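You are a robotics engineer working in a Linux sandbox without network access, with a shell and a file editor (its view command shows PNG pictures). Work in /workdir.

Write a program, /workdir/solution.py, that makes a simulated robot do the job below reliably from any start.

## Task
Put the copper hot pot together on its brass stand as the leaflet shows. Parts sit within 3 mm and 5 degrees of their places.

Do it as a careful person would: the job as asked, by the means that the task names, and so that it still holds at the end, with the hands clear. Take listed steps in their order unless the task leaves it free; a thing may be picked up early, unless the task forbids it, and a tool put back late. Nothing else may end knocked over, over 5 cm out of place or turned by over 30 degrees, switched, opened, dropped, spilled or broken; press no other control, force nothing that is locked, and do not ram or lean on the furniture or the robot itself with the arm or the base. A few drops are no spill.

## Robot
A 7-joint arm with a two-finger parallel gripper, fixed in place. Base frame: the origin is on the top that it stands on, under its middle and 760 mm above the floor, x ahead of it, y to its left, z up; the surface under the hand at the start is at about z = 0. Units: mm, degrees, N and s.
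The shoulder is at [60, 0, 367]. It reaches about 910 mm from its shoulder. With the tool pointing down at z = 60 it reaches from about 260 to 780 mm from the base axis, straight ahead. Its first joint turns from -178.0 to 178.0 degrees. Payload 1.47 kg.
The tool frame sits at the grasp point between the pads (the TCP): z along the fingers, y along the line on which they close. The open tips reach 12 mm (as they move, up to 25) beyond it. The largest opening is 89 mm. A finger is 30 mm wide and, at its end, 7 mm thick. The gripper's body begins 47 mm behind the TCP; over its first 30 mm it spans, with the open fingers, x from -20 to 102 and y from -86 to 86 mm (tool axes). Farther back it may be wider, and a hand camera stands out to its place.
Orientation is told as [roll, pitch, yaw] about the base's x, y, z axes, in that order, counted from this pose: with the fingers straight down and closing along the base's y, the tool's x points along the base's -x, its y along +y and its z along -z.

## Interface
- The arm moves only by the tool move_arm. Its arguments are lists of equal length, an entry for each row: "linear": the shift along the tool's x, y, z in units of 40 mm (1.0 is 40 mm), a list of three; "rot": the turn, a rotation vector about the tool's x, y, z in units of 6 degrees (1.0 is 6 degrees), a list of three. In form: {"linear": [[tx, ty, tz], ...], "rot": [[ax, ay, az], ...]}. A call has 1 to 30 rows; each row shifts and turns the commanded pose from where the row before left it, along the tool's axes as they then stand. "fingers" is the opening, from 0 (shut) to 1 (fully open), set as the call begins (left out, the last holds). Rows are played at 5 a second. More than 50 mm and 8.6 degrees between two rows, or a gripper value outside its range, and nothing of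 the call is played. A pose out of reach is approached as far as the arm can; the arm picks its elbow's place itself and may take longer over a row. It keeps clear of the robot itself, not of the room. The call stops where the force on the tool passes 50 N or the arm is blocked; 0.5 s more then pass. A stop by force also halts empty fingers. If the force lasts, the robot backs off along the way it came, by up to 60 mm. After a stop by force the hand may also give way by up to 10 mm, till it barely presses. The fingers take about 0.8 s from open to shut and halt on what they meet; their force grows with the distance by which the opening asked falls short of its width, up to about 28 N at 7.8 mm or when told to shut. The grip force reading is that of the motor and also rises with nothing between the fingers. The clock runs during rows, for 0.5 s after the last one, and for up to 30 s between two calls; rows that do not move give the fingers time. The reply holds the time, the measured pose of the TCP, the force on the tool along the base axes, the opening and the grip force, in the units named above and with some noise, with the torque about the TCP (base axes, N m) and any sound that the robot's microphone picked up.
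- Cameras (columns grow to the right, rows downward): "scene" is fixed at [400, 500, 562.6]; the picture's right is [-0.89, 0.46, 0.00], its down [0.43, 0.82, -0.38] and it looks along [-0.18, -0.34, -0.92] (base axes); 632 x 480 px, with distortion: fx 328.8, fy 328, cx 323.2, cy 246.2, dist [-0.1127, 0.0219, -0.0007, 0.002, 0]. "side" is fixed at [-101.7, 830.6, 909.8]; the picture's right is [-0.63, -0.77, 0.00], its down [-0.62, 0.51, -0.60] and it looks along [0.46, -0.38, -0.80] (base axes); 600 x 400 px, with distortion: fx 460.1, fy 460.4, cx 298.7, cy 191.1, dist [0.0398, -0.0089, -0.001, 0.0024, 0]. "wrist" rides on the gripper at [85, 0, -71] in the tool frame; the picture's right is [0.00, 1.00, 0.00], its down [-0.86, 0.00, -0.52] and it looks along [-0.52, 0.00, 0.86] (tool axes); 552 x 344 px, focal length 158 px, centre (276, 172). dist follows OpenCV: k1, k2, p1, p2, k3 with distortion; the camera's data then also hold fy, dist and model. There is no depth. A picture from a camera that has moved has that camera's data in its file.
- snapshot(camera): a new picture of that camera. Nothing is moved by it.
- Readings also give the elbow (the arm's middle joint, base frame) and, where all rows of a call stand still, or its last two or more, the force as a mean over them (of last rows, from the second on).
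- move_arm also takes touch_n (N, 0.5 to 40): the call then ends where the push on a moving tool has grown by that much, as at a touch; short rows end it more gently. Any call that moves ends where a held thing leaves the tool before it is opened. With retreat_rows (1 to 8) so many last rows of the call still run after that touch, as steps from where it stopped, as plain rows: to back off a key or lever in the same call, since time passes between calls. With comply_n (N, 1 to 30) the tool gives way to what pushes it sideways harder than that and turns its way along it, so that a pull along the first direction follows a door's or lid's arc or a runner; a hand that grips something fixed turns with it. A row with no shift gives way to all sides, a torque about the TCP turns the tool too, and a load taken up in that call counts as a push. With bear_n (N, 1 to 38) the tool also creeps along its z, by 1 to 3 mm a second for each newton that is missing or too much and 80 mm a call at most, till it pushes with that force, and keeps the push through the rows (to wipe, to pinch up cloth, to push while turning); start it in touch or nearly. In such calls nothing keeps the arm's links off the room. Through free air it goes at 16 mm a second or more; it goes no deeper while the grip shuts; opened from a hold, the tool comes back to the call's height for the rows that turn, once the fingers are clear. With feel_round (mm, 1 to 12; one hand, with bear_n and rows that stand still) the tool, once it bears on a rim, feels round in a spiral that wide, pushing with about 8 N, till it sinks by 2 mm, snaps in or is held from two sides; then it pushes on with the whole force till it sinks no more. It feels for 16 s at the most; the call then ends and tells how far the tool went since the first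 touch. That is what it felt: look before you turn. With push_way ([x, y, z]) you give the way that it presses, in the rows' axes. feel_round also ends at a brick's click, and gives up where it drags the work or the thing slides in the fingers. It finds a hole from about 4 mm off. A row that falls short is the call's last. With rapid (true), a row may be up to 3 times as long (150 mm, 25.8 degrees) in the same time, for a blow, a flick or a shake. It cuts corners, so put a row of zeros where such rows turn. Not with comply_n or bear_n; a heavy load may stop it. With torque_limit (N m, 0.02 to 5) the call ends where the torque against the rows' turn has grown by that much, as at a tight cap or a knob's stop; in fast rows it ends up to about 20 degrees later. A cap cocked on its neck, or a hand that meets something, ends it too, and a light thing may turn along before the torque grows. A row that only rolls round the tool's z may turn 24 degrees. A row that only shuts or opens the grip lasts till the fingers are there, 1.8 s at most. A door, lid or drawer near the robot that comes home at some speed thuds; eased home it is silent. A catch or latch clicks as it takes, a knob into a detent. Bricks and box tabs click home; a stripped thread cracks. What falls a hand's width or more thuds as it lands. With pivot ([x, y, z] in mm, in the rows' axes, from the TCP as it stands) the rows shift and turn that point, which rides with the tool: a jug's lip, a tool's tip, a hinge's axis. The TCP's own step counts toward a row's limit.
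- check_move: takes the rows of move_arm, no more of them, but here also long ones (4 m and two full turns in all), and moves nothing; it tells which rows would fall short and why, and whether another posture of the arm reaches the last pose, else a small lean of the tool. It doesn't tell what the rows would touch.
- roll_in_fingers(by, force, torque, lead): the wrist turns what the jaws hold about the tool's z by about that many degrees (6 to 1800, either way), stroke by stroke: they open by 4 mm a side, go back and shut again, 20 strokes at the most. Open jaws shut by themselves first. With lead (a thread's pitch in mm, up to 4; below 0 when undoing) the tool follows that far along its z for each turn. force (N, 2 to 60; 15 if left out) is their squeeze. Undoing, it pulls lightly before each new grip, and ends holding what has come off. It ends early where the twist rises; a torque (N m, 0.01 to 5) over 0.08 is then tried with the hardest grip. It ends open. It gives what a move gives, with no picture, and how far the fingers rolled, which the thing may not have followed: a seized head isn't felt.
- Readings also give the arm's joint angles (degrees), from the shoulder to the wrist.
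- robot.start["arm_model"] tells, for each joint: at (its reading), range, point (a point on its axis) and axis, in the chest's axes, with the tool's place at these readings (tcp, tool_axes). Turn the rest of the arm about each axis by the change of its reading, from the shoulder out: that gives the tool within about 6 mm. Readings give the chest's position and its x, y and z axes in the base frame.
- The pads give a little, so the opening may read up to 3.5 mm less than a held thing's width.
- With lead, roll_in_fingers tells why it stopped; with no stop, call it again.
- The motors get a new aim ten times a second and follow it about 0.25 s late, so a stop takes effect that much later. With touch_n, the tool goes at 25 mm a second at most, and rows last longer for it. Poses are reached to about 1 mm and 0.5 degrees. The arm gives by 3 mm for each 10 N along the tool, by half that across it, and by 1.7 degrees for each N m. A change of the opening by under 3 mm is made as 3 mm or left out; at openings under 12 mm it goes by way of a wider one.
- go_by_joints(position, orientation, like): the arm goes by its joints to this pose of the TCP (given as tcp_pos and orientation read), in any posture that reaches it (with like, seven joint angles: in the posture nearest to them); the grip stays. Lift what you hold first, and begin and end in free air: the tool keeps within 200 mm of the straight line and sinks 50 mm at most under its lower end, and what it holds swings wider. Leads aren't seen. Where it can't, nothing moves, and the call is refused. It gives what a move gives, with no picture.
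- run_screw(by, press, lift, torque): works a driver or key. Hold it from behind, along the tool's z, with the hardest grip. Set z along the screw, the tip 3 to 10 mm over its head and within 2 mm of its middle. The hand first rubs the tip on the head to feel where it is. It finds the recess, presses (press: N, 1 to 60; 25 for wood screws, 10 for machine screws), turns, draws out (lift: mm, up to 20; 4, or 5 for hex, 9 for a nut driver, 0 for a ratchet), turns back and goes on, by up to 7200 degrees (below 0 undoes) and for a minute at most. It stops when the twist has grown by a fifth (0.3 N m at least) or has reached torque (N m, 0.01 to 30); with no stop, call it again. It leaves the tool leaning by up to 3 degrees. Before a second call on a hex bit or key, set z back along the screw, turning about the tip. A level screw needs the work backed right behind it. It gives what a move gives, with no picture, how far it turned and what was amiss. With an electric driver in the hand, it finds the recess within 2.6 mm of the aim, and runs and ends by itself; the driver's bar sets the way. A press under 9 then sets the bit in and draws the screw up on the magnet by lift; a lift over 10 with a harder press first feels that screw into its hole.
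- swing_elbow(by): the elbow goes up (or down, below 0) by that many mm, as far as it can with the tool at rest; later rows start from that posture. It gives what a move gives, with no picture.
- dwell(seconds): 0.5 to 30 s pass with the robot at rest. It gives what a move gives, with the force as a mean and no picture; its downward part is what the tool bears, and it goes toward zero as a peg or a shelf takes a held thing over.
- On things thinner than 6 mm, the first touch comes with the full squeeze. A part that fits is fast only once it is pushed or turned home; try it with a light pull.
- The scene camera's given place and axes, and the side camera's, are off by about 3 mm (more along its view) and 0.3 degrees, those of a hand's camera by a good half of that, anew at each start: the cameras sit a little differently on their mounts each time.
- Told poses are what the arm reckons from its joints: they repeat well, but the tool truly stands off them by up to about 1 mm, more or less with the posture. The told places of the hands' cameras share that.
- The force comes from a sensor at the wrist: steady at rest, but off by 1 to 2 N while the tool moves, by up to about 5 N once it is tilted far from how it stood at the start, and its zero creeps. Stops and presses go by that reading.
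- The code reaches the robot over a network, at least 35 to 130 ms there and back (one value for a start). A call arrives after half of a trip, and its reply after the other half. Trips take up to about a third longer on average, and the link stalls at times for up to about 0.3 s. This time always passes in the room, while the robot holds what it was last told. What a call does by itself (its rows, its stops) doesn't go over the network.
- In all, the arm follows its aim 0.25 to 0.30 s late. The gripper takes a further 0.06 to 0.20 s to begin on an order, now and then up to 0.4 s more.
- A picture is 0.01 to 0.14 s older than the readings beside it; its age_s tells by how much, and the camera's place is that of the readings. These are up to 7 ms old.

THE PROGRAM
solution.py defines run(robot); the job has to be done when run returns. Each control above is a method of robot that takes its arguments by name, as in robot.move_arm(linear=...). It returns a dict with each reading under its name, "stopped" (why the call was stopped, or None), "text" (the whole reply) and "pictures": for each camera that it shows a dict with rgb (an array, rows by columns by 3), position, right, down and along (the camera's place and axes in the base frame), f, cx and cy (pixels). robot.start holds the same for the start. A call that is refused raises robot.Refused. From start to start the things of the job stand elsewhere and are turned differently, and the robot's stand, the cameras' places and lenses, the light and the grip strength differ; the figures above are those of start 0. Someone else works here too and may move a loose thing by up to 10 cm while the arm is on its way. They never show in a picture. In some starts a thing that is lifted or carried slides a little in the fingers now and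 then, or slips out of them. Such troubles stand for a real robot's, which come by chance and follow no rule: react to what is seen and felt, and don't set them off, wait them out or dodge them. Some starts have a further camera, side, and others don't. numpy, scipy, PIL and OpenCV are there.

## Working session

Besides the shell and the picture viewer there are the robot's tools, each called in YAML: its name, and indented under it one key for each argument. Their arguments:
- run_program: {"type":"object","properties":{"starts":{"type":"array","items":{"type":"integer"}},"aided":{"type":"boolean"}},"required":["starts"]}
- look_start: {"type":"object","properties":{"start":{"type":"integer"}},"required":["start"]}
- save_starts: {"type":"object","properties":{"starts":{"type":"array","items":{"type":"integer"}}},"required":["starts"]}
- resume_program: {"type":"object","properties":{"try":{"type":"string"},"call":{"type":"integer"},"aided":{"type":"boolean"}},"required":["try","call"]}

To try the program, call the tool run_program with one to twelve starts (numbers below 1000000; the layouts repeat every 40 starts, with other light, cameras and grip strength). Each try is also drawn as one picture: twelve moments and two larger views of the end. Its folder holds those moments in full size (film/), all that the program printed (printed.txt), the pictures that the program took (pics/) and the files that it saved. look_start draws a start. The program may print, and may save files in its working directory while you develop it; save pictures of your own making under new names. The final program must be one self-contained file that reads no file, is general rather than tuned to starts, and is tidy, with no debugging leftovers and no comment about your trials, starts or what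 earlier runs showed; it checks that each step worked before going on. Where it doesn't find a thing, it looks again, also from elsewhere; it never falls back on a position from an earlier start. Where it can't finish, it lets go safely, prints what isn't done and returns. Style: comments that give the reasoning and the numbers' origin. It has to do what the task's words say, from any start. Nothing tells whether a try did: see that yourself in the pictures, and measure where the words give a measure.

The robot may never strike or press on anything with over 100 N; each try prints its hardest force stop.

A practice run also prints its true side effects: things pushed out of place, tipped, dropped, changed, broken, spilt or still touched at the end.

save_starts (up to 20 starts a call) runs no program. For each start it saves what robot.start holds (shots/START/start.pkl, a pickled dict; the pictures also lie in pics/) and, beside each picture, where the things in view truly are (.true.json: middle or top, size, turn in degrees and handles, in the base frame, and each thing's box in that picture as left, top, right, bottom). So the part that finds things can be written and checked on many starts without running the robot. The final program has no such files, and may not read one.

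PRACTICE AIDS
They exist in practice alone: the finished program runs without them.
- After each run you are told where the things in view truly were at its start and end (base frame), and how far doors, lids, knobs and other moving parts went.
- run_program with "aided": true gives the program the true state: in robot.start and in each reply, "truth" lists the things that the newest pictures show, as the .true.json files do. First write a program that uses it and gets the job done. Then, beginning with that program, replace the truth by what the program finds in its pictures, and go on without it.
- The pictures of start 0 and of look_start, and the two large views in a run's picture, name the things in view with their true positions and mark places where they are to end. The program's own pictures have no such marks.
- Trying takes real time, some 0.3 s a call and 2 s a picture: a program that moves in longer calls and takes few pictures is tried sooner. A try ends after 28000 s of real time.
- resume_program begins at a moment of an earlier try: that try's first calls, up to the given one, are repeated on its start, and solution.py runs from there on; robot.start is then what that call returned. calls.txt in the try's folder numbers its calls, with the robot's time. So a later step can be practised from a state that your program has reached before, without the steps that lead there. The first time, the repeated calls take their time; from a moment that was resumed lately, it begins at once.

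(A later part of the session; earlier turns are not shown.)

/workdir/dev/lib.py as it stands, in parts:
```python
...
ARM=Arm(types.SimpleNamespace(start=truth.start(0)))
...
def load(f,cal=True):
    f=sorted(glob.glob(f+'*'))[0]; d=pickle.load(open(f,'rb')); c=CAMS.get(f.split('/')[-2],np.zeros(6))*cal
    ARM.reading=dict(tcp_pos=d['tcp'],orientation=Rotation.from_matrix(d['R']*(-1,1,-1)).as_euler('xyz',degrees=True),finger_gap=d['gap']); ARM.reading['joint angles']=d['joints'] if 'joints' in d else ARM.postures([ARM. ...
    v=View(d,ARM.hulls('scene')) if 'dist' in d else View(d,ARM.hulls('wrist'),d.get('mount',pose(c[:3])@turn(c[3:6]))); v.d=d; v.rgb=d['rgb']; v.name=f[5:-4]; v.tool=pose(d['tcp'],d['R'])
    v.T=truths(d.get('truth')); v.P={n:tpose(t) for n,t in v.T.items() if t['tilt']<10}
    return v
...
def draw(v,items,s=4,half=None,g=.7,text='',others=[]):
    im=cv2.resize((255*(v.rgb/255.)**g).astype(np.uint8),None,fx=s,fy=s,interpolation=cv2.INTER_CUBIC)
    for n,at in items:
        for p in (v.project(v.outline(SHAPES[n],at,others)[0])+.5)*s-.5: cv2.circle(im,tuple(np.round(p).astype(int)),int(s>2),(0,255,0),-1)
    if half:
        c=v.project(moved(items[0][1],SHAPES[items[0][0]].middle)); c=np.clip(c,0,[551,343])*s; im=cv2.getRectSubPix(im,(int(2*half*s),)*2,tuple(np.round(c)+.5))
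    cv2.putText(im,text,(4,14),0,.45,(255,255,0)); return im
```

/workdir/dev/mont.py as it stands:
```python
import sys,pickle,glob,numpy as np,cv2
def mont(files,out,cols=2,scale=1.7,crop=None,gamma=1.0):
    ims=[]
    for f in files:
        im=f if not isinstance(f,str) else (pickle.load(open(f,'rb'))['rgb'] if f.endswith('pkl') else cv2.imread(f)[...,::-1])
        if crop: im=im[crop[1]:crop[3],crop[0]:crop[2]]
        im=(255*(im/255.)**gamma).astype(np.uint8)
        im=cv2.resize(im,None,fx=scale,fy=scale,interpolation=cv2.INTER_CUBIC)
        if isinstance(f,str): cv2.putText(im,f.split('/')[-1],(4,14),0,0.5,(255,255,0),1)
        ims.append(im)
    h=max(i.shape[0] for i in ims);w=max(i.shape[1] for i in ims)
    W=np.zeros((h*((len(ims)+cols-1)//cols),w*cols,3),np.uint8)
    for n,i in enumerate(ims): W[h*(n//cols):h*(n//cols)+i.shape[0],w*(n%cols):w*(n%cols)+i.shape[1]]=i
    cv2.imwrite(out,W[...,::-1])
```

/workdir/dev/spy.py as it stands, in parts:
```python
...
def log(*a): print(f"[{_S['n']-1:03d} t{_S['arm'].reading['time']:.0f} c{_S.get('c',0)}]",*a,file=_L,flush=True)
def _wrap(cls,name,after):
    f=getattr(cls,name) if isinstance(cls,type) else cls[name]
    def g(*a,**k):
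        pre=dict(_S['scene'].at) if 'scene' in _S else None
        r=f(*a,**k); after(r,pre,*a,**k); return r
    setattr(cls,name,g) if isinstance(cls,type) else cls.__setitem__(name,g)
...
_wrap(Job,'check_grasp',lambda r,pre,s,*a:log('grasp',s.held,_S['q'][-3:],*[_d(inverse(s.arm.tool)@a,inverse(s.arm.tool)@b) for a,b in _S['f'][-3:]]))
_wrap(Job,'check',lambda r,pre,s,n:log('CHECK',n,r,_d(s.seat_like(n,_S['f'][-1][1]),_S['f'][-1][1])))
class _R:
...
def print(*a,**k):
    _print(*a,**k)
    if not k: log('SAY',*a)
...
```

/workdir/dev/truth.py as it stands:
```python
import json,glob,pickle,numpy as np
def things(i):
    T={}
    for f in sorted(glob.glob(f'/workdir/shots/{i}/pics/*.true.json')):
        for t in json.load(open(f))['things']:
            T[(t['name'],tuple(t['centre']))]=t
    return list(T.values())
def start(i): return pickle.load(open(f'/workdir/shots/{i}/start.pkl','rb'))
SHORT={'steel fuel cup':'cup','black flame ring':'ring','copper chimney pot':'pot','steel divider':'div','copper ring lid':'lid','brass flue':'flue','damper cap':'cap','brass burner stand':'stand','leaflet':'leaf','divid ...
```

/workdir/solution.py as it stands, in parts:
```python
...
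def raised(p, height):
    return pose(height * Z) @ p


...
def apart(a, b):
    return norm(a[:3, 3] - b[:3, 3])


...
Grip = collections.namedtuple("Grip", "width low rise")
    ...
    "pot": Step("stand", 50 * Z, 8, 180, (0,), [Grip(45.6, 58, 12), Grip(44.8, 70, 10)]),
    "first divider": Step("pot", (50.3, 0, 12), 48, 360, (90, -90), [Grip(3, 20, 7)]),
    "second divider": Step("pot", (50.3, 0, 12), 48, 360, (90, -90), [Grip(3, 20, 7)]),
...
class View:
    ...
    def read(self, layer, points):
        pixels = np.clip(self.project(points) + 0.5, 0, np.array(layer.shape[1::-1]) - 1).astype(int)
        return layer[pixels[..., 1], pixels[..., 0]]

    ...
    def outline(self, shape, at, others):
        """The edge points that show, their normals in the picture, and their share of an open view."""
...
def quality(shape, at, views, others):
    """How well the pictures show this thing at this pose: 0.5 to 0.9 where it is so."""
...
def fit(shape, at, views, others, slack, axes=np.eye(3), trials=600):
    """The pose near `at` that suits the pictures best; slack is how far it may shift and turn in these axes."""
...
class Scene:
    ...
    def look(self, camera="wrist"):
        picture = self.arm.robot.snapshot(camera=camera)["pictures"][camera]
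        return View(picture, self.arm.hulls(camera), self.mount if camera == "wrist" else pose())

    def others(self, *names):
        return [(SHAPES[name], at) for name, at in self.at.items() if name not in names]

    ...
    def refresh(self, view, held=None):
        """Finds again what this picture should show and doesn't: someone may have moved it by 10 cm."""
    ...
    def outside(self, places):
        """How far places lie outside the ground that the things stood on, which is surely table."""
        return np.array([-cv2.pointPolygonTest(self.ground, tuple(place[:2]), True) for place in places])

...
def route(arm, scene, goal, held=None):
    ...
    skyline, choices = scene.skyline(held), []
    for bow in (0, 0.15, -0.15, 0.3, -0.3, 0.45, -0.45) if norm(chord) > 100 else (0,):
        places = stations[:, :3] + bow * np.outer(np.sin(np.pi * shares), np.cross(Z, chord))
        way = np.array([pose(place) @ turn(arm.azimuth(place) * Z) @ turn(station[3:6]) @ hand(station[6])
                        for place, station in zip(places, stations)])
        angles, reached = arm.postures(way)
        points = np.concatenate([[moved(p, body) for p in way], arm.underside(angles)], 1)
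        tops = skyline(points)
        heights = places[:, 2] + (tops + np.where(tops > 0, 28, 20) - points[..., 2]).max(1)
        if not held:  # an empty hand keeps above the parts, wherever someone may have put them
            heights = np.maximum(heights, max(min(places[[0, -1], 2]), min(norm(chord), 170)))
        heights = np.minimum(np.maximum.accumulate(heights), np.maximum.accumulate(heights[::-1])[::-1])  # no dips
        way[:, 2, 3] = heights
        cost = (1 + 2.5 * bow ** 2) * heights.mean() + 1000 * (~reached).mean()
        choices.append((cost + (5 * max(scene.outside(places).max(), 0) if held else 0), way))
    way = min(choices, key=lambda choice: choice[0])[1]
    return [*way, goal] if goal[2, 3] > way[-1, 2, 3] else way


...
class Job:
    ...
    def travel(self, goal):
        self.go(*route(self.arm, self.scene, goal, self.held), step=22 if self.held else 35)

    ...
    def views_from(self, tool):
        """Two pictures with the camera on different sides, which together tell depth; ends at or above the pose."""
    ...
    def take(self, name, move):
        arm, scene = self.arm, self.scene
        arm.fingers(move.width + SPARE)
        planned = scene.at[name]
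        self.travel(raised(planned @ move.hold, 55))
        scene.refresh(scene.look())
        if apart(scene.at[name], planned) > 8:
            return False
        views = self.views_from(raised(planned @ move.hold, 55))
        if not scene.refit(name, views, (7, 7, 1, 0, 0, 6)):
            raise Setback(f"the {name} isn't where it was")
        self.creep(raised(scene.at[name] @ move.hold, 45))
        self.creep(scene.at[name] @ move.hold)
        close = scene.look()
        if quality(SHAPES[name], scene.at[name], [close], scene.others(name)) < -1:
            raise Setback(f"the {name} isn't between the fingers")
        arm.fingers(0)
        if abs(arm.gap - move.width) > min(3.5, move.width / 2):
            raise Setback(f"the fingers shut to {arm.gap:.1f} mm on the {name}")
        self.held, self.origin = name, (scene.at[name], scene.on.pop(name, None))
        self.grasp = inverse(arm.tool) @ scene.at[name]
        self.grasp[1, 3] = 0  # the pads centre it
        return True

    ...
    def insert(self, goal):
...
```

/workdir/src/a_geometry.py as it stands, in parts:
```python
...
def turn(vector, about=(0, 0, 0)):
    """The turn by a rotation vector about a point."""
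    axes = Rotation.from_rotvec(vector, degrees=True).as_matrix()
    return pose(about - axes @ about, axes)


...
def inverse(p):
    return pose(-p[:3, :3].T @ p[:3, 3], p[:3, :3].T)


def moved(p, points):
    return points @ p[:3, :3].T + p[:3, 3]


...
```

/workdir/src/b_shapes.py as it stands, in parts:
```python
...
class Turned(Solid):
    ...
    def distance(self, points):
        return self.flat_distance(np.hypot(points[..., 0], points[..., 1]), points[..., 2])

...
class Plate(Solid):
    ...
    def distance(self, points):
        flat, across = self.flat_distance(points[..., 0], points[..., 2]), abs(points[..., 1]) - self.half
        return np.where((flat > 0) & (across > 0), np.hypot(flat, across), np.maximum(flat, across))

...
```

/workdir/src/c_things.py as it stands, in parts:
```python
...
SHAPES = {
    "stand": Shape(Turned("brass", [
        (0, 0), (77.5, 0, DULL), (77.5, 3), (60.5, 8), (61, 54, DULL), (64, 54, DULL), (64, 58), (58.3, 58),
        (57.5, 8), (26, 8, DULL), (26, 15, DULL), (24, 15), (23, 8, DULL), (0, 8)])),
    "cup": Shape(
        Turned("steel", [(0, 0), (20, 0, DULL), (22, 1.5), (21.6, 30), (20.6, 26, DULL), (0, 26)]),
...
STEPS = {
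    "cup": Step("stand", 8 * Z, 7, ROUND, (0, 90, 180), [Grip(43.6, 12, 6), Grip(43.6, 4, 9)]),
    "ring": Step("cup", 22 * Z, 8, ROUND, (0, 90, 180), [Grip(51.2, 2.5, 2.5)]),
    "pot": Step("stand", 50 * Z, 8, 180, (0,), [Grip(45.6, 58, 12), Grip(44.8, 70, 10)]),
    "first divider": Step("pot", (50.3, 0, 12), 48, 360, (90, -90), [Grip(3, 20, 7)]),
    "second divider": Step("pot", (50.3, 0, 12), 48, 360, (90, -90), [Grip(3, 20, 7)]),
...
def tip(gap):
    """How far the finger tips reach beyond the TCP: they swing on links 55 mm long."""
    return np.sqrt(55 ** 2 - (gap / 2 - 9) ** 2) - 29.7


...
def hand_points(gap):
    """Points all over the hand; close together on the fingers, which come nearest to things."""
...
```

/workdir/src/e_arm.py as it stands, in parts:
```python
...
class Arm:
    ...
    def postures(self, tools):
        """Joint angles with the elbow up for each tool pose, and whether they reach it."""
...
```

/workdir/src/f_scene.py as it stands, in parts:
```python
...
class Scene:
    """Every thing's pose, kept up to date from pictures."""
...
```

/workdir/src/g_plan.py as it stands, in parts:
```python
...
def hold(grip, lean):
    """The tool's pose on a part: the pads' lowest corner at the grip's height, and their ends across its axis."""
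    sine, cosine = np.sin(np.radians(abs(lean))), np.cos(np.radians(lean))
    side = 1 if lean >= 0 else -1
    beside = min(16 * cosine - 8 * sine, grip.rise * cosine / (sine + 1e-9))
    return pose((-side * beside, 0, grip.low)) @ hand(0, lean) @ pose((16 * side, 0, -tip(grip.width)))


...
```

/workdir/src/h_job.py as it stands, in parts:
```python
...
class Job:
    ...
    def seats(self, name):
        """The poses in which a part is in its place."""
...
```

run_program:
  starts: [0]
  aided: true

```text
start 0: the program ran to its end; ended at 262 s after 148 calls; force stops 0; side effects: none; picture: runs/014_start0/film.png
truly, at the start (base frame, mm): steel fuel cup middle [477.0, 539.0, 15.0], turned 91.0 degrees; black flame ring middle [607.0, 538.0, 10.0], turned 108.0 degrees; copper chimney pot middle [578.0, 330.0, 56.0], turned 172.0 degrees; steel divider middle [215.0, 578.0, 27.0], turned -13.0 degrees; steel divider middle [204.0, 532.0, 27.0], turned 167.0 degrees; copper ring lid middle [98.0, 348.0, 19.0], turned 64.0 degrees; brass flue middle [113.0, 535.0, 33.0], turned 174.0 degrees; damper cap middle [298.0, 560.0, 15.0], turned 4.0 degrees; brass burner stand middle [346.0, 404.0, 29.0], turned 175.0 degrees; leaflet middle [481.0, 40.0, 133.0], turned 177.0 degrees; divider rack middle [209.0, 555.0, 9.0], turned 167.0 degrees
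truly, at the end (base frame, mm): steel fuel cup middle [347.0, 404.0, 23.0], turned 85.0 degrees; black flame ring middle [347.0, 404.0, 40.0], turned 131.0 degrees; copper chimney pot middle [347.0, 404.0, 106.0], turned 175.0 degrees; steel divider middle [215.0, 578.0, 27.0], turned -13.0 degrees; steel divider middle [204.0, 532.0, 27.0], turned 167.0 degrees; copper ring lid middle [98.0, 348.0, 19.0], turned 64.0 degrees; brass flue middle [113.0, 535.0, 33.0], turned 174.0 degrees; damper cap middle [298.0, 560.0, 15.0], turned 4.0 degrees; divider rack middle [209.0, 555.0, 9.0], turned 167.0 degrees; brass burner stand middle [346.0, 404.0, 29.0], turned 175.0 degrees
Setback with the cup: the cup isn't where it was.
Setback with the first divider: the hand can't get at the first divider.
Setback with the first divider: the hand can't get at the first divider.
Setback with the first divider: the hand can't get at the first divider.
Setback with the first divider: the hand can't get at the first divider.
Setback with the first divider: the hand can't get at the first divider.
Setback with the first divider: the hand can't get at the first divider.
Setback with the first divider: the hand can't get at the first divider.
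Setback with the first divider: the hand can't get at the first divider.
Stopped: the first divider isn't in its place after 8 tries. Not done: first divider, second divider, lid, flue, cap.
```

```bash
cd /workdir && head -45 runs/014_start0/log.txt; tail -1 runs/014_start0/log.txt
cat > dev/sv.py <<'E'
# show saved views with the believed poses: sv.py run idx... [-n names] [-h half] [-s scale] [-c cols]
from lib import *
import argparse
ap=argparse.ArgumentParser(add_help=False); ap.add_argument('run'); ap.add_argument('i',nargs='+',type=int); ap.add_argument('-n',default=''); ap.add_argument('-h',type=int,default=0); ap.add_argument('-s',type=float,default=1); ap.add_argument('-c',type=int,default=3)
a=ap.parse_args(); ims=[]
if os.path.exists('/tmp/m.png'): os.remove('/tmp/m.png')
for i in a.i:
    v=load(glob.glob(f'runs/{a.run}')[0]+f'/v_{i:03d}'); at=v.d['at']
    names=[n for k in a.n.split(',') for n in at if k and k in n]
    ims.append(draw(v,[(n,at[n]) for n in names],a.s,a.h or None,text=v.name,others=[]))
mont(ims,'/tmp/m.png',a.c,1)
E
```

```text
[004 t19 c14] search leaflet 0.66 [481.2  38.3  -4. ] yaw 178.2 tilt 0.0
[004 t19 c14] search stand 0.78 [346.  400.6   0. ] yaw -1.6 tilt 0.0
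[004 t19 c14] search pot 0.71 [577.3 328.1   0. ] yaw 172.0 tilt 0.0
[004 t19 c14] search lid 0.67 [ 93.  352.9   0. ] yaw -117.5 tilt 0.0
[004 t19 c14] search rack 0.55 [205.9 552.    0. ] yaw 164.2 tilt 0.0
[004 t19 c14] search cup 0.72 [475.5 538.3   0. ] yaw 0.0 tilt 0.0
[004 t19 c14] search flue 0.67 [109.6 536.8  -0. ] yaw 0.0 tilt 0.0
[004 t19 c14] search cap 0.47 [298.4 555.6   0. ] yaw -0.0 tilt 0.0
[004 t19 c14] search ring 0.6 [606.6 536.8   0. ] yaw 0.1 tilt 0.0
[008 t61 c24] mount [ 0.2  0.3 -0.7] [ 2.  -1.9 -1.2] stand [346.2 402.9  -0.1] yaw -1.6 tilt 0.0
[008 t61 c24] move cup 11.6 43.6 ('lean 0', [7.0, -0.0], '[346.2 402.9   7.9] yaw 9.7 tilt 0.0')
[011 t71 c31] refit cup False 0.08 [-0.3  9.4 -0.2] [0. 0. 0.]
[011 t71 c31] SAY Setback with the cup: the cup isn't where it was.
[013 t81 c37] search cup 0.87 [392.7 578.4   0. ] yaw 1.2 tilt 0.0
[013 t81 c37] move cup 11.6 43.6 ('lean 0', [-1.0, -0.0], '[346.2 402.9   7.9] yaw -5.3 tilt 0.0')
[016 t91 c44] refit cup True 0.72 [-0.5  0.3 -0.7] [ 0.  0. -0.]
[017 t97 c48] take cup True q 0.74 gap 43.5 [-0.5, -0.2, 0.2]
[018 t100 c50] grasp cup [0.8, 0.79, 0.79] [-0.3  0.3 -0.1] [0.  0.1 0. ] [-0.8  0.2  2.7] [-0.   2.6  0. ] [-0.8  0.2  2.7] [-0.   2.7  0. ]
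[018 t106 c52] lower cup 3.1 [-0.4, 0.1, -0.8] True gap 43.5
[019 t107 c54] grasp cup [0.79, 0.79, 0.78] [-0.5  0.3 -0.1] [-0.   0.1  0. ] [0.5 0.2 1.5] [0.  6.2 0. ] [0.5 0.2 1.5] [0.  6.2 0. ]
[019 t113 c56] lower cup -0.9 [-0.5, -0.1, 0.2] True gap 43.5
[021 t122 c62] refit cup True 0.87 [0.8 0.5 0.5] [ 1.5 -0.6  0. ]
[021 t122 c62] CHECK cup True [0.8 0.5 0.5] [ 1.5 -0.6  0. ]
[021 t122 c62] move ring 27.8 51.2 ('lean 30', [39.0, 0.0], '[347.  403.4  30.4] yaw 24.7 tilt 0.0')
[024 t132 c69] refit ring True 0.72 [ 1.1  0.6 -0.1] [0. 0. 0.]
[025 t139 c73] take ring True q 0.77 gap 50.0 [0.1, 0.8, 1.9]
[026 t143 c75] grasp ring [0.7, 0.71, 0.71] [ 0.1  0.7 -0. ] [-0.  -0.1  0. ] [-0.2  0.7 -0.1] [-0.  -1.5 -0. ] [-3.7  0.5  1.3] [ -0. -17.   0.]
[026 t149 c77] lower ring -0.4 [-0.6, -0.4, 0.4] True gap 50.0
[028 t158 c83] refit ring True 0.76 [ 0.6 -1.1 -0.4] [-1.4 -0.2  0. ]
[028 t158 c83] CHECK ring True [ 0.6 -1.1 -0.4] [-1.4 -0.2  0. ]
[028 t158 c83] move pot 0.0 45.6 ('lean 0', [-5.0, 15.0], '[346.2 402.9  49.9] yaw 174.7 tilt 0.0')
[031 t168 c90] refit pot True 0.83 [ 0.7  1.3 -0.4] [0.  0.  0.3]
[032 t175 c94] take pot True q 0.77 gap 44.5 [0.0, 1.0, -0.2]
[033 t179 c96] grasp pot [0.75, 0.74, 0.74] [-0.4  0.9  0.2] [ 0.  -0.4 -1.2] [-0.8  0.9  0.4] [ 0.  -0.8 -1.2] [-0.5  0.8  0.2] [ 0.  -0.5 -1.6]
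[033 t184 c98] lower pot -0.4 [-0.5, -0.1, -4.6] True gap 44.5
[035 t194 c104] refit pot True 0.82 [ 0.8 -0.5 -0.2] [-0.1  0.1  0.7]
[035 t194 c104] CHECK pot True [ 0.8 -0.5 -0.2] [-0.1  0.1  0.7]
[035 t194 c104] move first divider inf None False
[035 t194 c104] SAY Setback with the first divider: the hand can't get at the first divider.
[037 t204 c110] move first divider inf None False
[037 t204 c110] SAY Setback with the first divider: the hand can't get at the first divider.
[039 t213 c116] move first divider inf None False
[039 t213 c116] SAY Setback with the first divider: the hand can't get at the first divider.
[041 t222 c122] move first divider inf None False
[041 t222 c122] SAY Setback with the first divider: the hand can't get at the first divider.
[049 t262 c148] cpu 32.66959844
```

```bash
cd /workdir && cat >> dev/lib.py <<'E'
def scene_of(v):
    s=Scene(ARM); s.at=dict(v.d['at']); s.mount=v.d['mount']; s.on,done,sq,s.ground=v.d['state']; s.on=dict(s.on)
    j=Job.__new__(Job); j.arm=ARM; j.scene=s; j.done=done; j.square=sq; j.held=v.d['held']; ARM.aim=v.tool
    if j.held: j.grasp=inverse(v.tool)@s.at[j.held]
    return s,j
E
cat > dev/t3.py <<'E'
from lib import *
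v=load('runs/014_start0/v_036'); s,j=scene_of(v); n='first divider'
h=hold(STEPS[n].grips[0],0); print(h)
for at in [s.at[n]]+j.seats(n):
  for sp in 0,180:
    t=at@turn(sp*Z)@h; own=hand_points(19); p=moved(t,own); need=np.minimum(1.5 + 0.15 * (tip(3) - own[:, 2]), 10)
    print(ARM.postures([t]),[(m,d.min().round(2),moved(inverse(s.at[m]),p[d.argmin()])) for m in s.at if m!=n for d in [SHAPES[m].distance(s.at[m],p)/need] if d.min()<2])
E
python3 dev/t3.py; python3 dev/sv.py 014* 8 9 10 11 17 18 -n cup
```

```text
[[ 1.    0.    0.    0.  ]
 [ 0.   -1.   -0.    0.  ]
 [ 0.    0.   -1.   44.79]
 [ 0.    0.    0.    1.  ]]
(array([[ 75.23,  40.84,   0.  , 108.9 ,   0.  ,  30.26, -89.02]]), array([ True])) []
(array([[ 75.25,  40.84,   0.  , 108.9 ,   0.  ,  30.26,  91.  ]]), array([ True])) [('pot', np.float64(1.07), array([ 50.53, -77.72,  67.12]))]
(array([[  59.75,   22.85,    0.  ,  128.49,    0.  ,   28.66, -115.65]]), array([ True])) [('pot', np.float64(0.98), array([ 26.2 ,   6.47, 114.72]))]
(array([[ 59.77,  22.84,   0.  , 128.51,   0.  ,  28.65,  64.37]]), array([ True])) [('pot', np.float64(0.98), array([ 26.2 ,  -6.1 , 114.74]))]
(array([[ 49.76,  29.82,   0.  , 116.47,   0.  ,  33.72,  54.36]]), array([ True])) [('pot', np.float64(0.95), array([-25.73,  -6.1 , 114.85]))]
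(array([[  49.75,   29.83,    0.  ,  116.45,    0.  ,   33.73, -125.65]]), array([ True])) [('pot', np.float64(0.95), array([-25.73,   6.47, 114.83]))]
```

View /tmp/m.png

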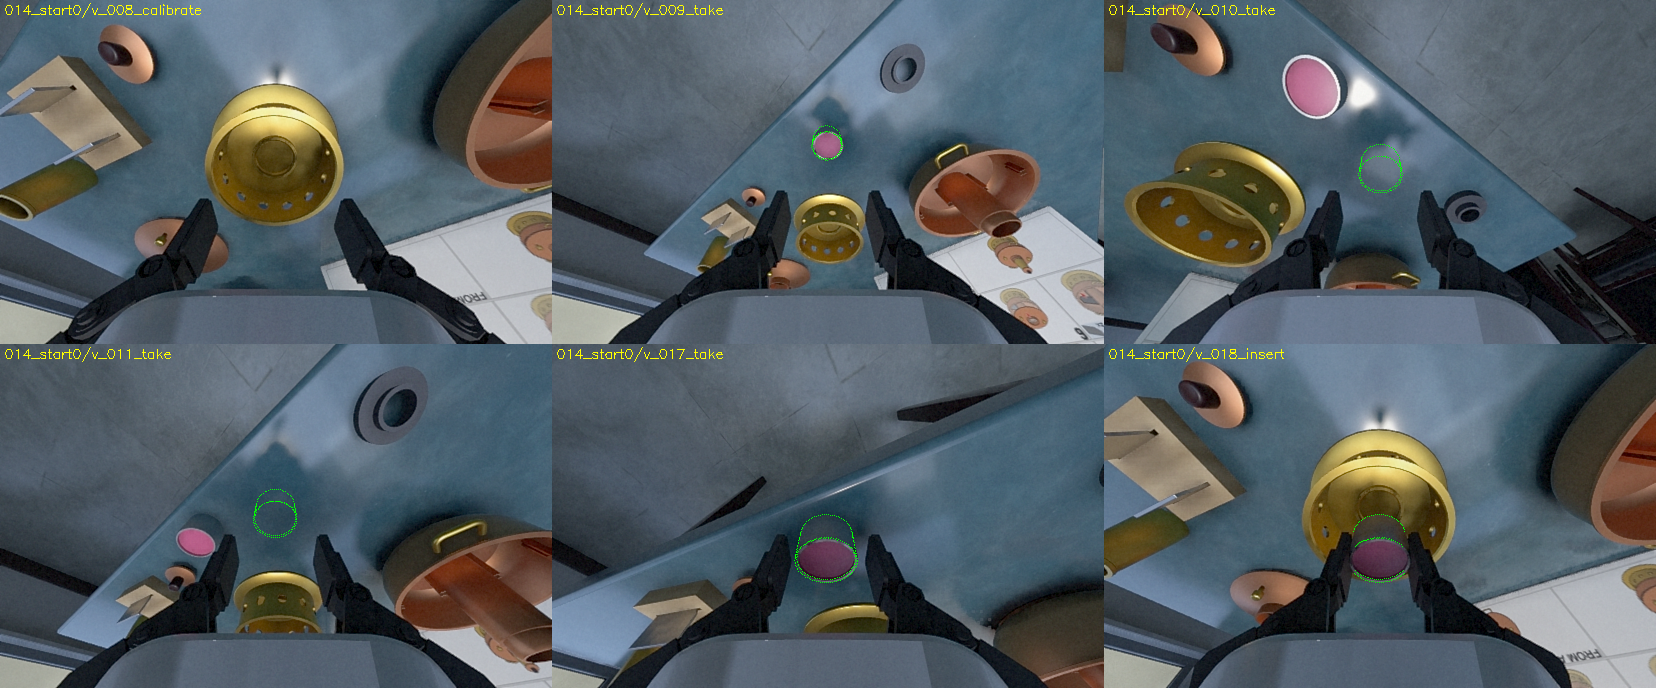

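```bash
cd /workdir && cat > dev/ed.py <<'E'
import glob
def sub(f,a,b):
    f=glob.glob(f'/workdir/src/{f}_*.py')[0] if len(f)==1 else f
    s=open(f).read(); assert a in s,(f,a); open(f,'w').write(s.replace(a,b))
def block(f,a,b,new):
    f=glob.glob(f'/workdir/src/{f}_*.py')[0] if len(f)==1 else f
    s=open(f).read(); i=s.index(a); j=s.index(b,i+1) if b else len(s); open(f,'w').write(s[:i]+new+s[j:])
E
python3 - <<'E'
import sys; sys.path.insert(0,'dev')
from ed import *
sub('g','own[:, 2]), 10)','own[:, 2]), 7)')
sub('c','Grip(3, 20, 7)','Grip(3, 22, 7)')
sub('g','''        heights = places[:, 2] + (tops''','''        heights = lowest = places[:, 2] + (tops''')
sub('g','''        choices.append((cost + (5 * max(scene.outside(places).max(), 0) if held else 0), way))
    way = min(choices, key=lambda choice: choice[0])[1]
    return [*way, goal] if goal[2, 3] > way[-1, 2, 3] else way
''','''        cost += 5 * max(scene.outside(places).max(), 0) if held else 0
        choices.append((cost, [*way, raised(goal, max(lowest[-1] - goal[2, 3], 0))]))
    return min(choices, key=lambda choice: choice[0])[1]
''')
sub('h','''        self.travel(raised(planned @ move.hold, 55))
        scene.refresh(scene.look())
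        if apart(scene.at[name], planned) > 8:
            return False
        views = self.views_from(raised(planned @ move.hold, 55))
''','''        views = self.views_from(raised(planned @ move.hold, 65))
        scene.refresh(views[-1])
        if apart(scene.at[name], planned) > 8:
            return False
''')
sub('dev/spy.py',"_wrap(Job,'check',","""def _base(r,pre,s,v):
    b=STEPS[s.held].base; at=s.scene.at[b]; o=s.scene.others(b); p=fit(SHAPES[b],at,[v],o,(2,2,0,0,0,0)); log('  base',b,round(v.outline(SHAPES[b],at,o)[2],2),round(quality(SHAPES[b],p,[v],o),2),(inverse(s.arm.tool)@(p-at))[:3,3])
_wrap(Job,'check_grasp',_base)
_wrap(Job,'check',""")
E
cat src/*.py dev/spy.py > solution.py
```

```text
(no output)
```

run_program:
  starts: [0,3,9,13]
  aided: true

```text
start 0: the program ran to its end; ended at 588 s after 321 calls; force stops 0; side effects: none; picture: runs/015_start0/film.png
truly, at the start (base frame, mm): steel fuel cup middle [477.0, 539.0, 15.0], turned 91.0 degrees; black flame ring middle [607.0, 538.0, 10.0], turned 108.0 degrees; copper chimney pot middle [578.0, 330.0, 56.0], turned 172.0 degrees; steel divider middle [215.0, 578.0, 27.0], turned -13.0 degrees; steel divider middle [204.0, 532.0, 27.0], turned 167.0 degrees; copper ring lid middle [98.0, 348.0, 19.0], turned 64.0 degrees; brass flue middle [113.0, 535.0, 33.0], turned 174.0 degrees; damper cap middle [298.0, 560.0, 15.0], turned 4.0 degrees; brass burner stand middle [346.0, 404.0, 29.0], turned 175.0 degrees; leaflet middle [481.0, 40.0, 133.0], turned 177.0 degrees; divider rack middle [209.0, 555.0, 9.0], turned 167.0 degrees
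truly, at the end (base frame, mm): steel fuel cup middle [347.0, 404.0, 23.0], turned 84.0 degrees; black flame ring middle [348.0, 404.0, 40.0], turned 118.0 degrees; copper chimney pot middle [347.0, 404.0, 106.0], turned 174.0 degrees; steel divider middle [298.0, 409.0, 83.0], turned 175.0 degrees; steel divider middle [397.0, 399.0, 83.0], turned -5.0 degrees; copper ring lid middle [348.0, 405.0, 123.0], turned -5.0 degrees; brass flue middle [347.0, 405.0, 183.0], turned 139.0 degrees; damper cap middle [346.0, 405.0, 223.0], turned -47.0 degrees; brass burner stand middle [346.0, 404.0, 29.0], turned 175.0 degrees; divider rack middle [209.0, 552.0, 9.0], turned 168.0 degrees
Setback with the cup: the fingers shut to 0.0 mm on the cup.
The cup has slid by 2 mm in the fingers.
The lid has moved by 9 mm.
Setback with the first divider: the hand can't get at the first divider.
Setback with the first divider: the hand can't get at the first divider.
The second divider has slid by 14 mm in the fingers.
Setback with the second divider: the second divider doesn't go down into its place.
The hot pot is put together.

start 3: the program ran to its end; ended at 550 s after 309 calls; force stops 0; side effects: none; picture: runs/015_start3/film.png
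truly, at the start (base frame, mm): steel fuel cup middle [674.0, 105.0, 15.0], turned -19.0 degrees; black flame ring middle [627.0, -57.0, 10.0], turned 65.0 degrees; copper chimney pot middle [692.0, -201.0, 56.0], turned 131.0 degrees; steel divider middle [515.0, 232.0, 27.0], turned -29.0 degrees; steel divider middle [492.0, 190.0, 27.0], turned 151.0 degrees; copper ring lid middle [260.0, 167.0, 19.0], turned -45.0 degrees; brass flue middle [404.0, 288.0, 33.0], turned 118.0 degrees; damper cap middle [617.0, 149.0, 15.0], turned -137.0 degrees; brass burner stand middle [530.0, 41.0, 29.0], turned 130.0 degrees; leaflet middle [372.0, -281.0, 133.0], turned 123.0 degrees; divider rack middle [504.0, 211.0, 9.0], turned 151.0 degrees
truly, at the end (base frame, mm): steel fuel cup middle [531.0, 41.0, 23.0], turned -24.0 degrees; black flame ring middle [532.0, 41.0, 40.0], turned 85.0 degrees; copper chimney pot middle [711.0, -201.0, 56.0], turned 129.0 degrees; steel divider middle [515.0, 232.0, 27.0], turned -29.0 degrees; steel divider middle [492.0, 190.0, 27.0], turned 151.0 degrees; copper ring lid middle [260.0, 167.0, 19.0], turned -45.0 degrees; brass flue middle [404.0, 288.0, 33.0], turned 118.0 degrees; damper cap middle [617.0, 149.0, 15.0], turned -137.0 degrees; brass burner stand middle [531.0, 41.0, 29.0], turned 130.0 degrees; leaflet middle [372.0, -281.0, 133.0], turned 123.0 degrees
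Setback with the pot: the pot doesn't go down into its place.
Setback with the pot: the pot doesn't go down into its place.
Setback with the pot: the pot doesn't go down into its place.
Setback with the pot: the pot doesn't go down into its place.
Setback with the pot: the pot doesn't go down into its place.
Setback with the pot: the pot doesn't go down into its place.
While putting it back, the arm fell short of its aim.
Stopped: the arm fell short of its aim. Not done: pot, first divider, second divider, lid, flue, cap.

start 9: the program ran to its end; ended at 417 s after 216 calls; force stops 0; side effects: none; picture: runs/015_start9/film.png
truly, at the start (base frame, mm): steel fuel cup middle [589.0, -310.0, 15.0], turned 157.0 degrees; black flame ring middle [561.0, -463.0, 10.0], turned -85.0 degrees; copper chimney pot middle [398.0, -557.0, 56.0], turned 87.0 degrees; steel divider middle [612.0, -165.0, 27.0], turned -90.0 degrees; steel divider middle [564.0, -164.0, 27.0], turned 90.0 degrees; copper ring lid middle [403.0, -13.0, 19.0], turned 99.0 degrees; brass flue middle [350.0, -163.0, 33.0], turned 47.0 degrees; damper cap middle [635.0, -3.0, 15.0], turned 14.0 degrees; leaflet middle [109.0, -456.0, 133.0], turned 101.0 degrees; brass burner stand middle [454.0, -296.0, 29.0], turned 85.0 degrees
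truly, at the end (base frame, mm): steel fuel cup middle [455.0, -295.0, 23.0], turned 153.0 degrees; black flame ring middle [455.0, -295.0, 40.0], turned -45.0 degrees; copper chimney pot middle [454.0, -295.0, 106.0], turned 85.0 degrees; steel divider middle [613.0, -165.0, 27.0], turned -91.0 degrees; steel divider middle [465.0, -343.0, 81.0], turned -105.0 degrees; copper ring lid middle [403.0, -13.0, 19.0], turned 99.0 degrees; brass flue middle [350.0, -163.0, 33.0], turned 47.0 degrees; damper cap middle [635.0, -3.0, 15.0], turned 14.0 degrees; brass burner stand middle [454.0, -296.0, 29.0], turned 85.0 degrees; divider rack middle [589.0, -165.0, 9.0], turned 89.0 degrees; leaflet middle [109.0, -456.0, 133.0], turned 101.0 degrees
The first divider has slid by 6 mm in the fingers.
Setback with the first divider: the first divider doesn't go down into its place.
Setback with the first divider: the hand can't get at the first divider.
Setback with the first divider: the hand can't get at the first divider.
Setback with the first divider: the hand can't get at the first divider.
Setback with the first divider: the hand can't get at the first divider.
Setback with the first divider: the hand can't get at the first divider.
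Stopped: the first divider isn't in its place after 8 tries. Not done: first divider, second divider, lid, flue, cap.

start 13: the program ran to its end; ended at 397 s after 202 calls; force stops 0; side effects: none; picture: runs/015_start13/film.png
truly, at the start (base frame, mm): steel fuel cup middle [623.0, 187.0, 15.0], turned -171.0 degrees; black flame ring middle [676.0, 100.0, 10.0], turned -47.0 degrees; copper chimney pot middle [766.0, -123.0, 56.0], turned 135.0 degrees; steel divider middle [554.0, 237.0, 27.0], turned -50.0 degrees; steel divider middle [517.0, 206.0, 27.0], turned 130.0 degrees; copper ring lid middle [239.0, 140.0, 19.0], turned 105.0 degrees; brass flue middle [477.0, 299.0, 33.0], turned 5.0 degrees; damper cap middle [413.0, 208.0, 15.0], turned 112.0 degrees; brass burner stand middle [530.0, 41.0, 29.0], turned 130.0 degrees; divider rack middle [535.0, 222.0, 9.0], turned 130.0 degrees; leaflet middle [366.0, -320.0, 133.0], turned 125.0 degrees
truly, at the end (base frame, mm): steel fuel cup middle [531.0, 41.0, 23.0], turned -161.0 degrees; black flame ring middle [531.0, 40.0, 40.0], turned -152.0 degrees; copper chimney pot middle [531.0, 41.0, 106.0], turned 130.0 degrees; steel divider middle [568.0, 6.0, 83.0], turned -50.0 degrees; steel divider middle [518.0, 207.0, 27.0], turned 130.0 degrees; copper ring lid middle [239.0, 140.0, 19.0], turned 105.0 degrees; brass flue middle [477.0, 299.0, 33.0], turned 5.0 degrees; damper cap middle [413.0, 208.0, 15.0], turned 112.0 degrees; brass burner stand middle [530.0, 41.0, 29.0], turned 130.0 degrees; divider rack middle [536.0, 222.0, 9.0], turned 130.0 degrees; leaflet middle [366.0, -320.0, 133.0], turned 125.0 degrees
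Setback with the ring: the held thing left the tool.
The first divider has slid by 3 mm in the fingers.
Setback with the first divider: the first divider doesn't go down into its place.
The first divider has slid by 3 mm in the fingers.
Setback with the first divider: the hand can't get at the first divider.
Setback with the first divider: the hand can't get at the first divider.
Setback with the first divider: the hand can't get at the first divider.
Setback with the first divider: the hand can't get at the first divider.
Setback with the first divider: the hand can't get at the first divider.
Setback with the first divider: the hand can't get at the first divider.
Stopped: the first divider isn't in its place after 8 tries. Not done: first divider, second divider, lid, flue, cap.
```

```bash
cd /workdir && grep -v -E "search (leaflet|stand|rack)" runs/015_start0/log.txt | sed -n '7,200p' | tr -s ' ' | cut -c1-170
```

```text
[008 t63 c24] mount [ 0.2 0.4 -0.7] [ 2.2 -1.7 -1.1] stand [346.2 402.9 -0.1] yaw -1.6 tilt 0.0
[008 t63 c24] move cup 10.5 43.6 ('lean 0', [7.0, 0.0], '[346.2 402.9 7.9] yaw 9.3 tilt 0.0')
[010 t71 c29] refit cup True 0.74 [ 1. -0.5 -0.6] [0. 0. 0.]
[011 t77 c33] SAY Setback with the cup: the fingers shut to 0.0 mm on the cup.
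[013 t87 c39] search cup 0.88 [400.6 580.5 0. ] yaw 1.1 tilt 0.0
[013 t87 c39] move cup 10.5 43.6 ('lean 0', [-1.0, 0.0], '[346.2 402.9 7.9] yaw -5.7 tilt 0.0')
[015 t95 c44] refit cup True 0.73 [-0.4 0.4 -0.5] [0. 0. 0.]
[016 t101 c48] take cup True q 0.75 gap 43.5 [-0.2, -0.1, 0.0]
[017 t105 c50] SAY The cup has slid by 2 mm in the fingers.
[017 t105 c50] grasp cup [0.74, 0.8, 0.8] [-0.3 0.5 -0.1] [-0. 0.1 0. ] [0.4 0.3 1.7] [-0. 6. 0.] [0.1 0.4 2. ] [-0. 5.9 -0. ]
[017 t105 c50] base stand 0.75 0.81 [ 0.1 -0. 0. ]
[017 t110 c52] lower cup 0.1 [-0.4, -0.2, 0.3] True gap 43.5
[019 t119 c58] refit cup True 0.86 [0.2 0.8 0.6] [ 1.6 -0.4 -0. ]
[019 t119 c58] CHECK cup True [0.2 0.8 0.6] [ 1.6 -0.4 -0. ]
[019 t119 c58] move ring 26.9 51.2 ('lean 30', [-2.0, -0.0], '[346.5 403.7 30.5] yaw 9.3 tilt 0.0')
[021 t128 c63] refit ring True 0.72 [ 1. 1.2 -0.1] [ 0. 0. -0.]
[022 t134 c67] take ring True q 0.76 gap 50.0 [-0.1, 0.4, 2.9]
[023 t139 c69] grasp ring [0.73, 0.72, 0.71] [1.3 1.3 0.2] [-0. 0. -0.] [1.1 1.2 0.6] [0. 0.2 0. ] [-1.3 0.4 2.1] [ 0. -11.2 -0. ]
[023 t139 c69] base cup 0.26 0.4 [1.1 0.5 0.6]
[023 t144 c71] lower ring 0.1 [-1.1, -0.1, 0.9] True gap 50.0
[025 t153 c77] refit ring True 0.76 [ 1.2 -0.7 -0.3] [-1.5 0. 0. ]
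[025 t153 c77] CHECK ring True [ 1.2 -0.7 -0.3] [-1.5 0. 0. ]
[025 t153 c77] move pot 0.0 45.6 ('lean 0', [-5.0, 15.0], '[346.2 402.9 49.9] yaw 174.3 tilt 0.0')
[027 t161 c82] refit pot True 0.83 [ 0.7 1.2 -0.3] [0. 0. 0.3]
[028 t168 c86] take pot True q 0.77 gap 44.5 [-0.4, 0.2, 2.1]
[029 t172 c88] grasp pot [0.76, 0.74, 0.74] [-1. 0.7 -0.1] [-0. -0.3 -0.7] [-1.5 0.7 -0.1] [ 0. -0.9 -1. ] [-1.2 0.6 -0.3] [-0. -0.6 -1.4]
[029 t172 c88] base stand 0.0 0.0 [0. 0. 0.]
[029 t178 c90] lower pot -0.3 [-0.3, 1.0, -4.7] True gap 44.5
[031 t187 c96] refit pot True 0.82 [ 0.6 -0.7 -0.3] [-0. 0.1 0. ]
[031 t187 c96] CHECK pot True [ 0.6 -0.7 -0.3] [-0. 0.1 0. ]
[031 t187 c96] move first divider 9.2 3 ('lean 0', [-89.0, 55.0], '[396.9 397.2 61.7] yaw -5.7 tilt 0.0')
[034 t194 c102] search lid 0.84 [ 98.8 345.9 0. ] yaw 64.0 tilt 0.0
[034 t194 c102] SAY The lid has moved by 9 mm.
[034 t194 c102] refit first divider True 0.57 [ 2.7 2.2 -0.6] [0. 0. 2.4]
[035 t202 c106] take first divider True q 0.56 gap 2.8 [-0.2, -0.1, -0.1]
[036 t208 c108] grasp first divider [0.42, 0.31, 0.0] [0.3 0.8 0. ] [ 0. -0. 0.] [-4.3 0.5 -4.9] [-0. -0.8 -0. ] [ 0.6 0.7 -18.9] [ 0. -5.3 -0. ]
[036 t208 c108] base pot 0.79 0.75 [-0.2 -0. 0. ]
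[036 t220 c111] lower first divider -0.4 [-0.4, -0.2, 0.4] True gap 2.8
[038 t230 c117] refit first divider True 0.59 [ 0.7 -2.8 -4.6] [-1.2 -2.2 1. ]
[038 t230 c117] CHECK first divider False [ 0.7 -2.8 -4.6] [-1.2 -2.2 1. ]
[038 t230 c117] move first divider inf None False
[038 t230 c117] SAY Setback with the first divider: the hand can't get at the first divider.
[040 t240 c123] move first divider inf None False
[040 t240 c123] SAY Setback with the first divider: the hand can't get at the first divider.
[042 t249 c129] move first divider 17.8 3 ('lean 0', [60.0, 55.0], '[396.9 397.2 61.7] yaw -5.7 tilt 0.0')
[044 t255 c134] refit first divider True 0.57 [3.3 0.8 1.7] [-0. 0. -0.4]
[045 t263 c138] take first divider True q 0.48 gap 3.5 [-0.1, 1.6, -0.4]
[046 t265 c140] grasp first divider [0.06, 0.27, 0.0] [-0.1 0.4 -0. ] [-0. 0. 0.] [-4.3 0.5 -4.7] [ 0. -0.6 0. ] [ 0.7 0.5 -19.4] [ 0. -6. 0.]
[046 t265 c140] base pot 0.8 0.74 [-0.7 0.6 0. ]
[046 t277 c143] lower first divider -1.3 [1.7, -1.0, 0.7] True gap 2.8
[048 t288 c149] refit first divider True 0.57 [-4.9 1.1 -2.4] [ 1.7 2. -0.8]
[048 t288 c149] CHECK first divider False [-4.9 1.1 -2.4] [ 1.7 2. -0.8]
[048 t288 c149] move first divider 16.8 3 ('lean 0', [52.0, 55.0], '[396.9 397.2 61.7] yaw -5.7 tilt 0.0')
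[050 t293 c154] refit first divider True 0.62 [ 3.4 -0.1 1.1] [ 0. -0. 0.5]
[051 t301 c158] take first divider True q 0.5 gap 2.8 [-0.2, -0.7, -0.3]
[052 t303 c160] grasp first divider [0.09, 0.0, 0.26] [0.1 0.1 0. ] [-0. -0. 0.] [-7. 0.1 -8.6] [ 0. -1.7 0. ] [ 8.8 0.3 -27.7] [-0. -9.1 -0. ]
[052 t303 c160] base pot 0.79 0.74 [-2.1 -0.6 -0. ]
[052 t315 c163] lower first divider -0.2 [0.2, -0.2, 0.3] True gap 2.8
[054 t325 c169] refit first divider True 0.55 [-0.2 -0.4 -1.4] [-0.7 -3. 2.1]
[054 t325 c169] CHECK first divider True [-0.2 -0.4 -1.4] [-0.7 -3. 2.1]
[054 t325 c169] move second divider 14.2 3 ('lean 0', [91.0, -114.0], '[296.8 407.2 61.7] yaw 174.3 tilt 0.0')
[056 t332 c174] refit second divider True 0.56 [0.9 1.7 0.2] [0. 0. 2.]
[057 t338 c178] take second divider True q 0.65 gap 2.8 [0.1, -0.3, -0.2]
[058 t345 c180] SAY The second divider has slid by 14 mm in the fingers.
[058 t345 c180] grasp second divider [0.34, 0.0, 0.47] [-0.6 -0.8 -0. ] [-0. 0. -0.] [-5.1 -0.7 -6.2] [ 0. 0.1 -0. ] [ 3.8 -0.8 -13.8] [-0. -6. 0.]
[058 t345 c180] base pot 0.78 0.81 [ 1.4 0.4 -0. ]
[058 t350 c182] lower second divider 105.3 [-0.5, -0.8, 0.5] True gap 2.8
[059 t351 c184] grasp second divider [0.39, 0.4, 0.44] [-0.1 0.1 -0. ] [ 0. -0. -0.] [-0.3 0.1 -0.4] [ 0. -0.8 -0. ] [-1.4 0.1 -3.7] [ 0. -6.6 0. ]
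[059 t351 c184] base pot 0.76 0.82 [0.6 0.9 0.1]
[059 t355 c186] lower second divider 105.2 [-0.1, -1.0, 0.3] True gap 2.8
[060 t356 c188] grasp second divider [0.43, 0.0, 0.44] [-0. 0.1 -0. ] [ 0. -0. -0.] [-3.8 0.1 -6.9] [ 0. 0.4 -0. ] [ 3.6 0.2 -8.5] [-0. -1.5 0. ]
[060 t356 c188] base pot 0.76 0.82 [0.5 0.9 0. ]
[060 t362 c190] lower second divider 74.8 [-2.4, -0.4, -0.8] True gap 2.8
[061 t364 c192] grasp second divider [0.45, 0.0, 0.0] [ 0.1 -0.4 0. ] [-0. -0. 0.] [-3.4 -0.4 -5.4] [-0. 0.4 0. ] [ -0.4 -0.4 -13.8] [-0. -4.2 0. ]
[061 t364 c192] base pot 0.76 0.83 [-0.6 0.7 -0.1]
[061 t368 c194] lower second divider 105.5 [-0.2, -0.6, 0.2] True gap 2.8
[062 t369 c196] grasp second divider [0.42, 0.0, 0.0] [-0. -0.1 -0. ] [ 0. -0. -0.] [-3.7 -0.1 -6.4] [-0. 0.6 0. ] [ -0.9 -0.1 -11.5] [ 0. -0.1 -0. ]
[062 t369 c196] base pot 0.76 0.83 [-0.6 0.7 -0.1]
[062 t374 c198] lower second divider 85.7 [-2.3, 0.6, -0.4] True gap 2.8
[063 t375 c200] grasp second divider [0.4, 0.0, 0.0] [0.1 0. 0. ] [ 0. -0. -0.] [-3.9 0. -6.3] [ 0. 1. -0.] [ -1.2 0. -12. ] [ 0. 0. -0.]
[063 t375 c200] base pot 0.76 0.83 [-0.7 0.7 -0.1]
[063 t379 c202] lower second divider 104.4 [-0.9, -0.1, -0.3] True gap 2.8
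[063 t379 c202] SAY Setback with the second divider: the second divider doesn't go down into its place.
[063 t388 c205] lower second divider 29.0 [0.0, -0.8, 0.1] True gap 2.8
[065 t400 c211] move second divider 13.8 3 ('lean 0', [61.0, -114.0], '[296.8 407.2 61.7] yaw 174.3 tilt 0.0')
[068 t405 c217] search cap 0.62 [298. 559.2 0. ] yaw -0.1 tilt 0.0
[068 t405 c217] refit second divider True 0.56 [ 0.3 -0.3 -0.7] [0. 0. 0.3]
[069 t412 c221] take second divider True q 0.74 gap 2.8 [0.2, -0.7, -0.5]
[070 t419 c223] grasp second divider [0.42, 0.35, 0.0] [ 0.2 -0.9 0. ] [-0. -0. 0.] [-3.6 -0.6 -3.8] [ 0. -0.3 0. ] [ 4.1 -0.7 -18.7] [-0. -1.1 -0. ]
[070 t419 c223] base pot 0.79 0.81 [-0.4 0.7 0. ]
[070 t430 c226] lower second divider 0.6 [0.1, -0.5, -0.1] True gap 2.8
[072 t438 c232] refit second divider True 0.57 [ 1.4 -0. -1.1] [-0.4 -0.6 1. ]
[072 t438 c232] CHECK second divider True [ 1.4 -0. -1.1] [-0.4 -0.6 1. ]
[072 t438 c232] move lid 0.7 53 ('lean 0', [-25.0, 15.0], '[346.9 402.2 103.7] yaw -5.7 tilt 0.0')
[074 t446 c237] refit lid True 0.85 [-0.7 0.6 0.1] [ 0. 0. -0.3]
[075 t453 c241] take lid True q 0.85 gap 52.0 [0.1, -0.7, 2.2]
[076 t457 c243] grasp lid [0.81, 0.81, 0.81] [0.6 0.8 0.2] [ 0. -0.1 -0.4] [0.6 0.8 0.2] [ 0. -0.1 -0.6] [0.6 0.8 0.2] [ 0. -0.1 -0.4]
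[076 t457 c243] base pot 0.29 0.31 [ 0.2 -1.4 -0. ]
[076 t464 c245] lower lid 1.7 [-0.1, -0.6, -1.9] True gap 52.0
[078 t474 c251] refit lid True 0.79 [1.3 2.4 1.3] [ 0.6 -0. 0.1]
[078 t474 c251] CHECK lid False [1.3 2.4 1.3] [ 0.6 -0. 0.1]
[078 t474 c251] move lid 1.3 53 ('lean 0', [-0.0, 0.0], '[346.9 402.2 103.7] yaw -5.7 tilt 0.0')
[080 t481 c256] refit lid True 0.76 [ 0.1 -0.2 0.2] [ 0. -0. 0.3]
[081 t488 c260] take lid True q 0.76 gap 54.0 [0.1, -0.9, 0.0]
[082 t489 c262] grasp lid [0.81, 0.82, 0.82] [-0.4 0.8 0.7] [-0. -0.4 -0.1] [-0.7 0.8 1.2] [ 0. -0.7 -0.3] [-0.6 0.8 1.1] [ 0. -0.7 0. ]
[082 t489 c262] base pot 0.34 0.42 [ 0.5 0.1 -0. ]
[082 t496 c264] lower lid 1.5 [0.0, -0.7, -2.2] True gap 54.0
[084 t505 c270] refit lid True 0.79 [1.3 2.4 0.9] [0.6 0.3 0.8]
[084 t505 c270] CHECK lid True [1.3 2.4 0.9] [0.6 0.3 0.8]
[084 t505 c270] move flue 0.0 43.7 ('lean 0', [-5.0, 0.0], '[346.9 402.2 149.7] yaw -35.7 tilt 0.0')
[086 t513 c275] refit flue True 0.85 [ 2.9 -2.8 0.1] [ 0. 0. -0.]
[087 t520 c279] take flue True q 0.82 gap 44.8 [0.2, -0.8, -0.2]
[088 t524 c281] grasp flue [0.62, 0.63, 0.63] [0.7 0.5 0.3] [ 0. -0.2 -0. ] [0.5 0.6 0.6] [ 0. -0.2 -0. ] [0.5 0.6 0.5] [ 0. -0.2 -0. ]
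[088 t524 c281] base pot 0.39 0.55 [ 0.6 -0.2 -0. ]
[088 t530 c283] lower flue 2.1 [-1.2, -3.8, 1.5] True gap 44.8
[090 t539 c289] refit flue True 0.53 [-0.6 1.8 0.6] [ 0.8 0.4 -0. ]
[090 t539 c289] CHECK flue True [-0.6 1.8 0.6] [ 0.8 0.4 -0. ]
[090 t539 c289] move cap 0.1 16 ('lean 0', [-38.0, 0.0], '[346.3 403.9 208.3] yaw -50.7 tilt 0.0')
[092 t546 c294] refit cap True 0.89 [-0.3 3.3 0.3] [0. 0. 0.]
[093 t552 c298] take cap True q 0.65 gap 15.5 [-0.3, -0.8, -0.1]
[094 t556 c300] grasp cap [0.31, 0.32, 0.32] [ 1. -0. 0.1] [-0. -0. -0.] [ 2.6 0.1 -1.7] [-0. -0.8 -0. ] [ 2.8 0.1 -2.1] [-0. -1.1 0. ]
[094 t556 c300] base flue 0.78 0.47 [-0.3 0.3 0. ]
[094 t560 c302] lower cap 7.8 [0.4, -0.4, 0.3] True gap 15.5
[095 t562 c304] grasp cap [0.34, 0.35, 0.41] [ 0.6 -0. 0.1] [-0. -0. 0.] [ 1.9 -0. -0.3] [0. 2.2 0. ] [-0.2 0.1 -3. ] [ -0. -10.5 0. ]
[095 t562 c304] base flue 0.79 0.45 [-0.1 0.1 0. ]
[095 t566 c306] lower cap 8.0 [-0.1, -1.0, 0.1] True gap 15.5
[096 t567 c308] grasp cap [0.37, 0.3, 0.41] [ 0.6 -0. 0.1] [ 0. -0. 0.] [-0.2 0. 1.6] [ 0. 1.7 -0. ] [ 0.2 0.1 -3.3] [ 0. -10.7 -0. ]
[096 t567 c308] base flue 0.79 0.43 [-0.1 0.1 0. ]
[096 t571 c310] lower cap 7.8 [0.3, -0.9, -0.1] True gap 15.5
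[097 t572 c312] grasp cap [0.35, 0.34, 0.39] [ 0.6 -0. 0.1] [ 0. -0. 0.] [ 0.6 -0. -0.2] [-0. -1.6 -0. ] [ 0. 0.1 -3.2] [ 0. -10.6 -0. ]
[097 t572 c312] base flue 0.8 0.44 [-0.3 0.2 0. ]
[097 t577 c314] lower cap 0.0 [0.2, -1.5, 0.0] True gap 15.5
[099 t586 c320] refit cap True 0.75 [ 0.2 0.4 -0.4] [ 0.5 -0. -0. ]
[099 t586 c320] CHECK cap True [ 0.2 0.4 -0.4] [ 0.5 -0. -0. ]
[099 t588 c321] SAY The hot pot is put together.
[099 t588 c321] cpu 44.930794645
```

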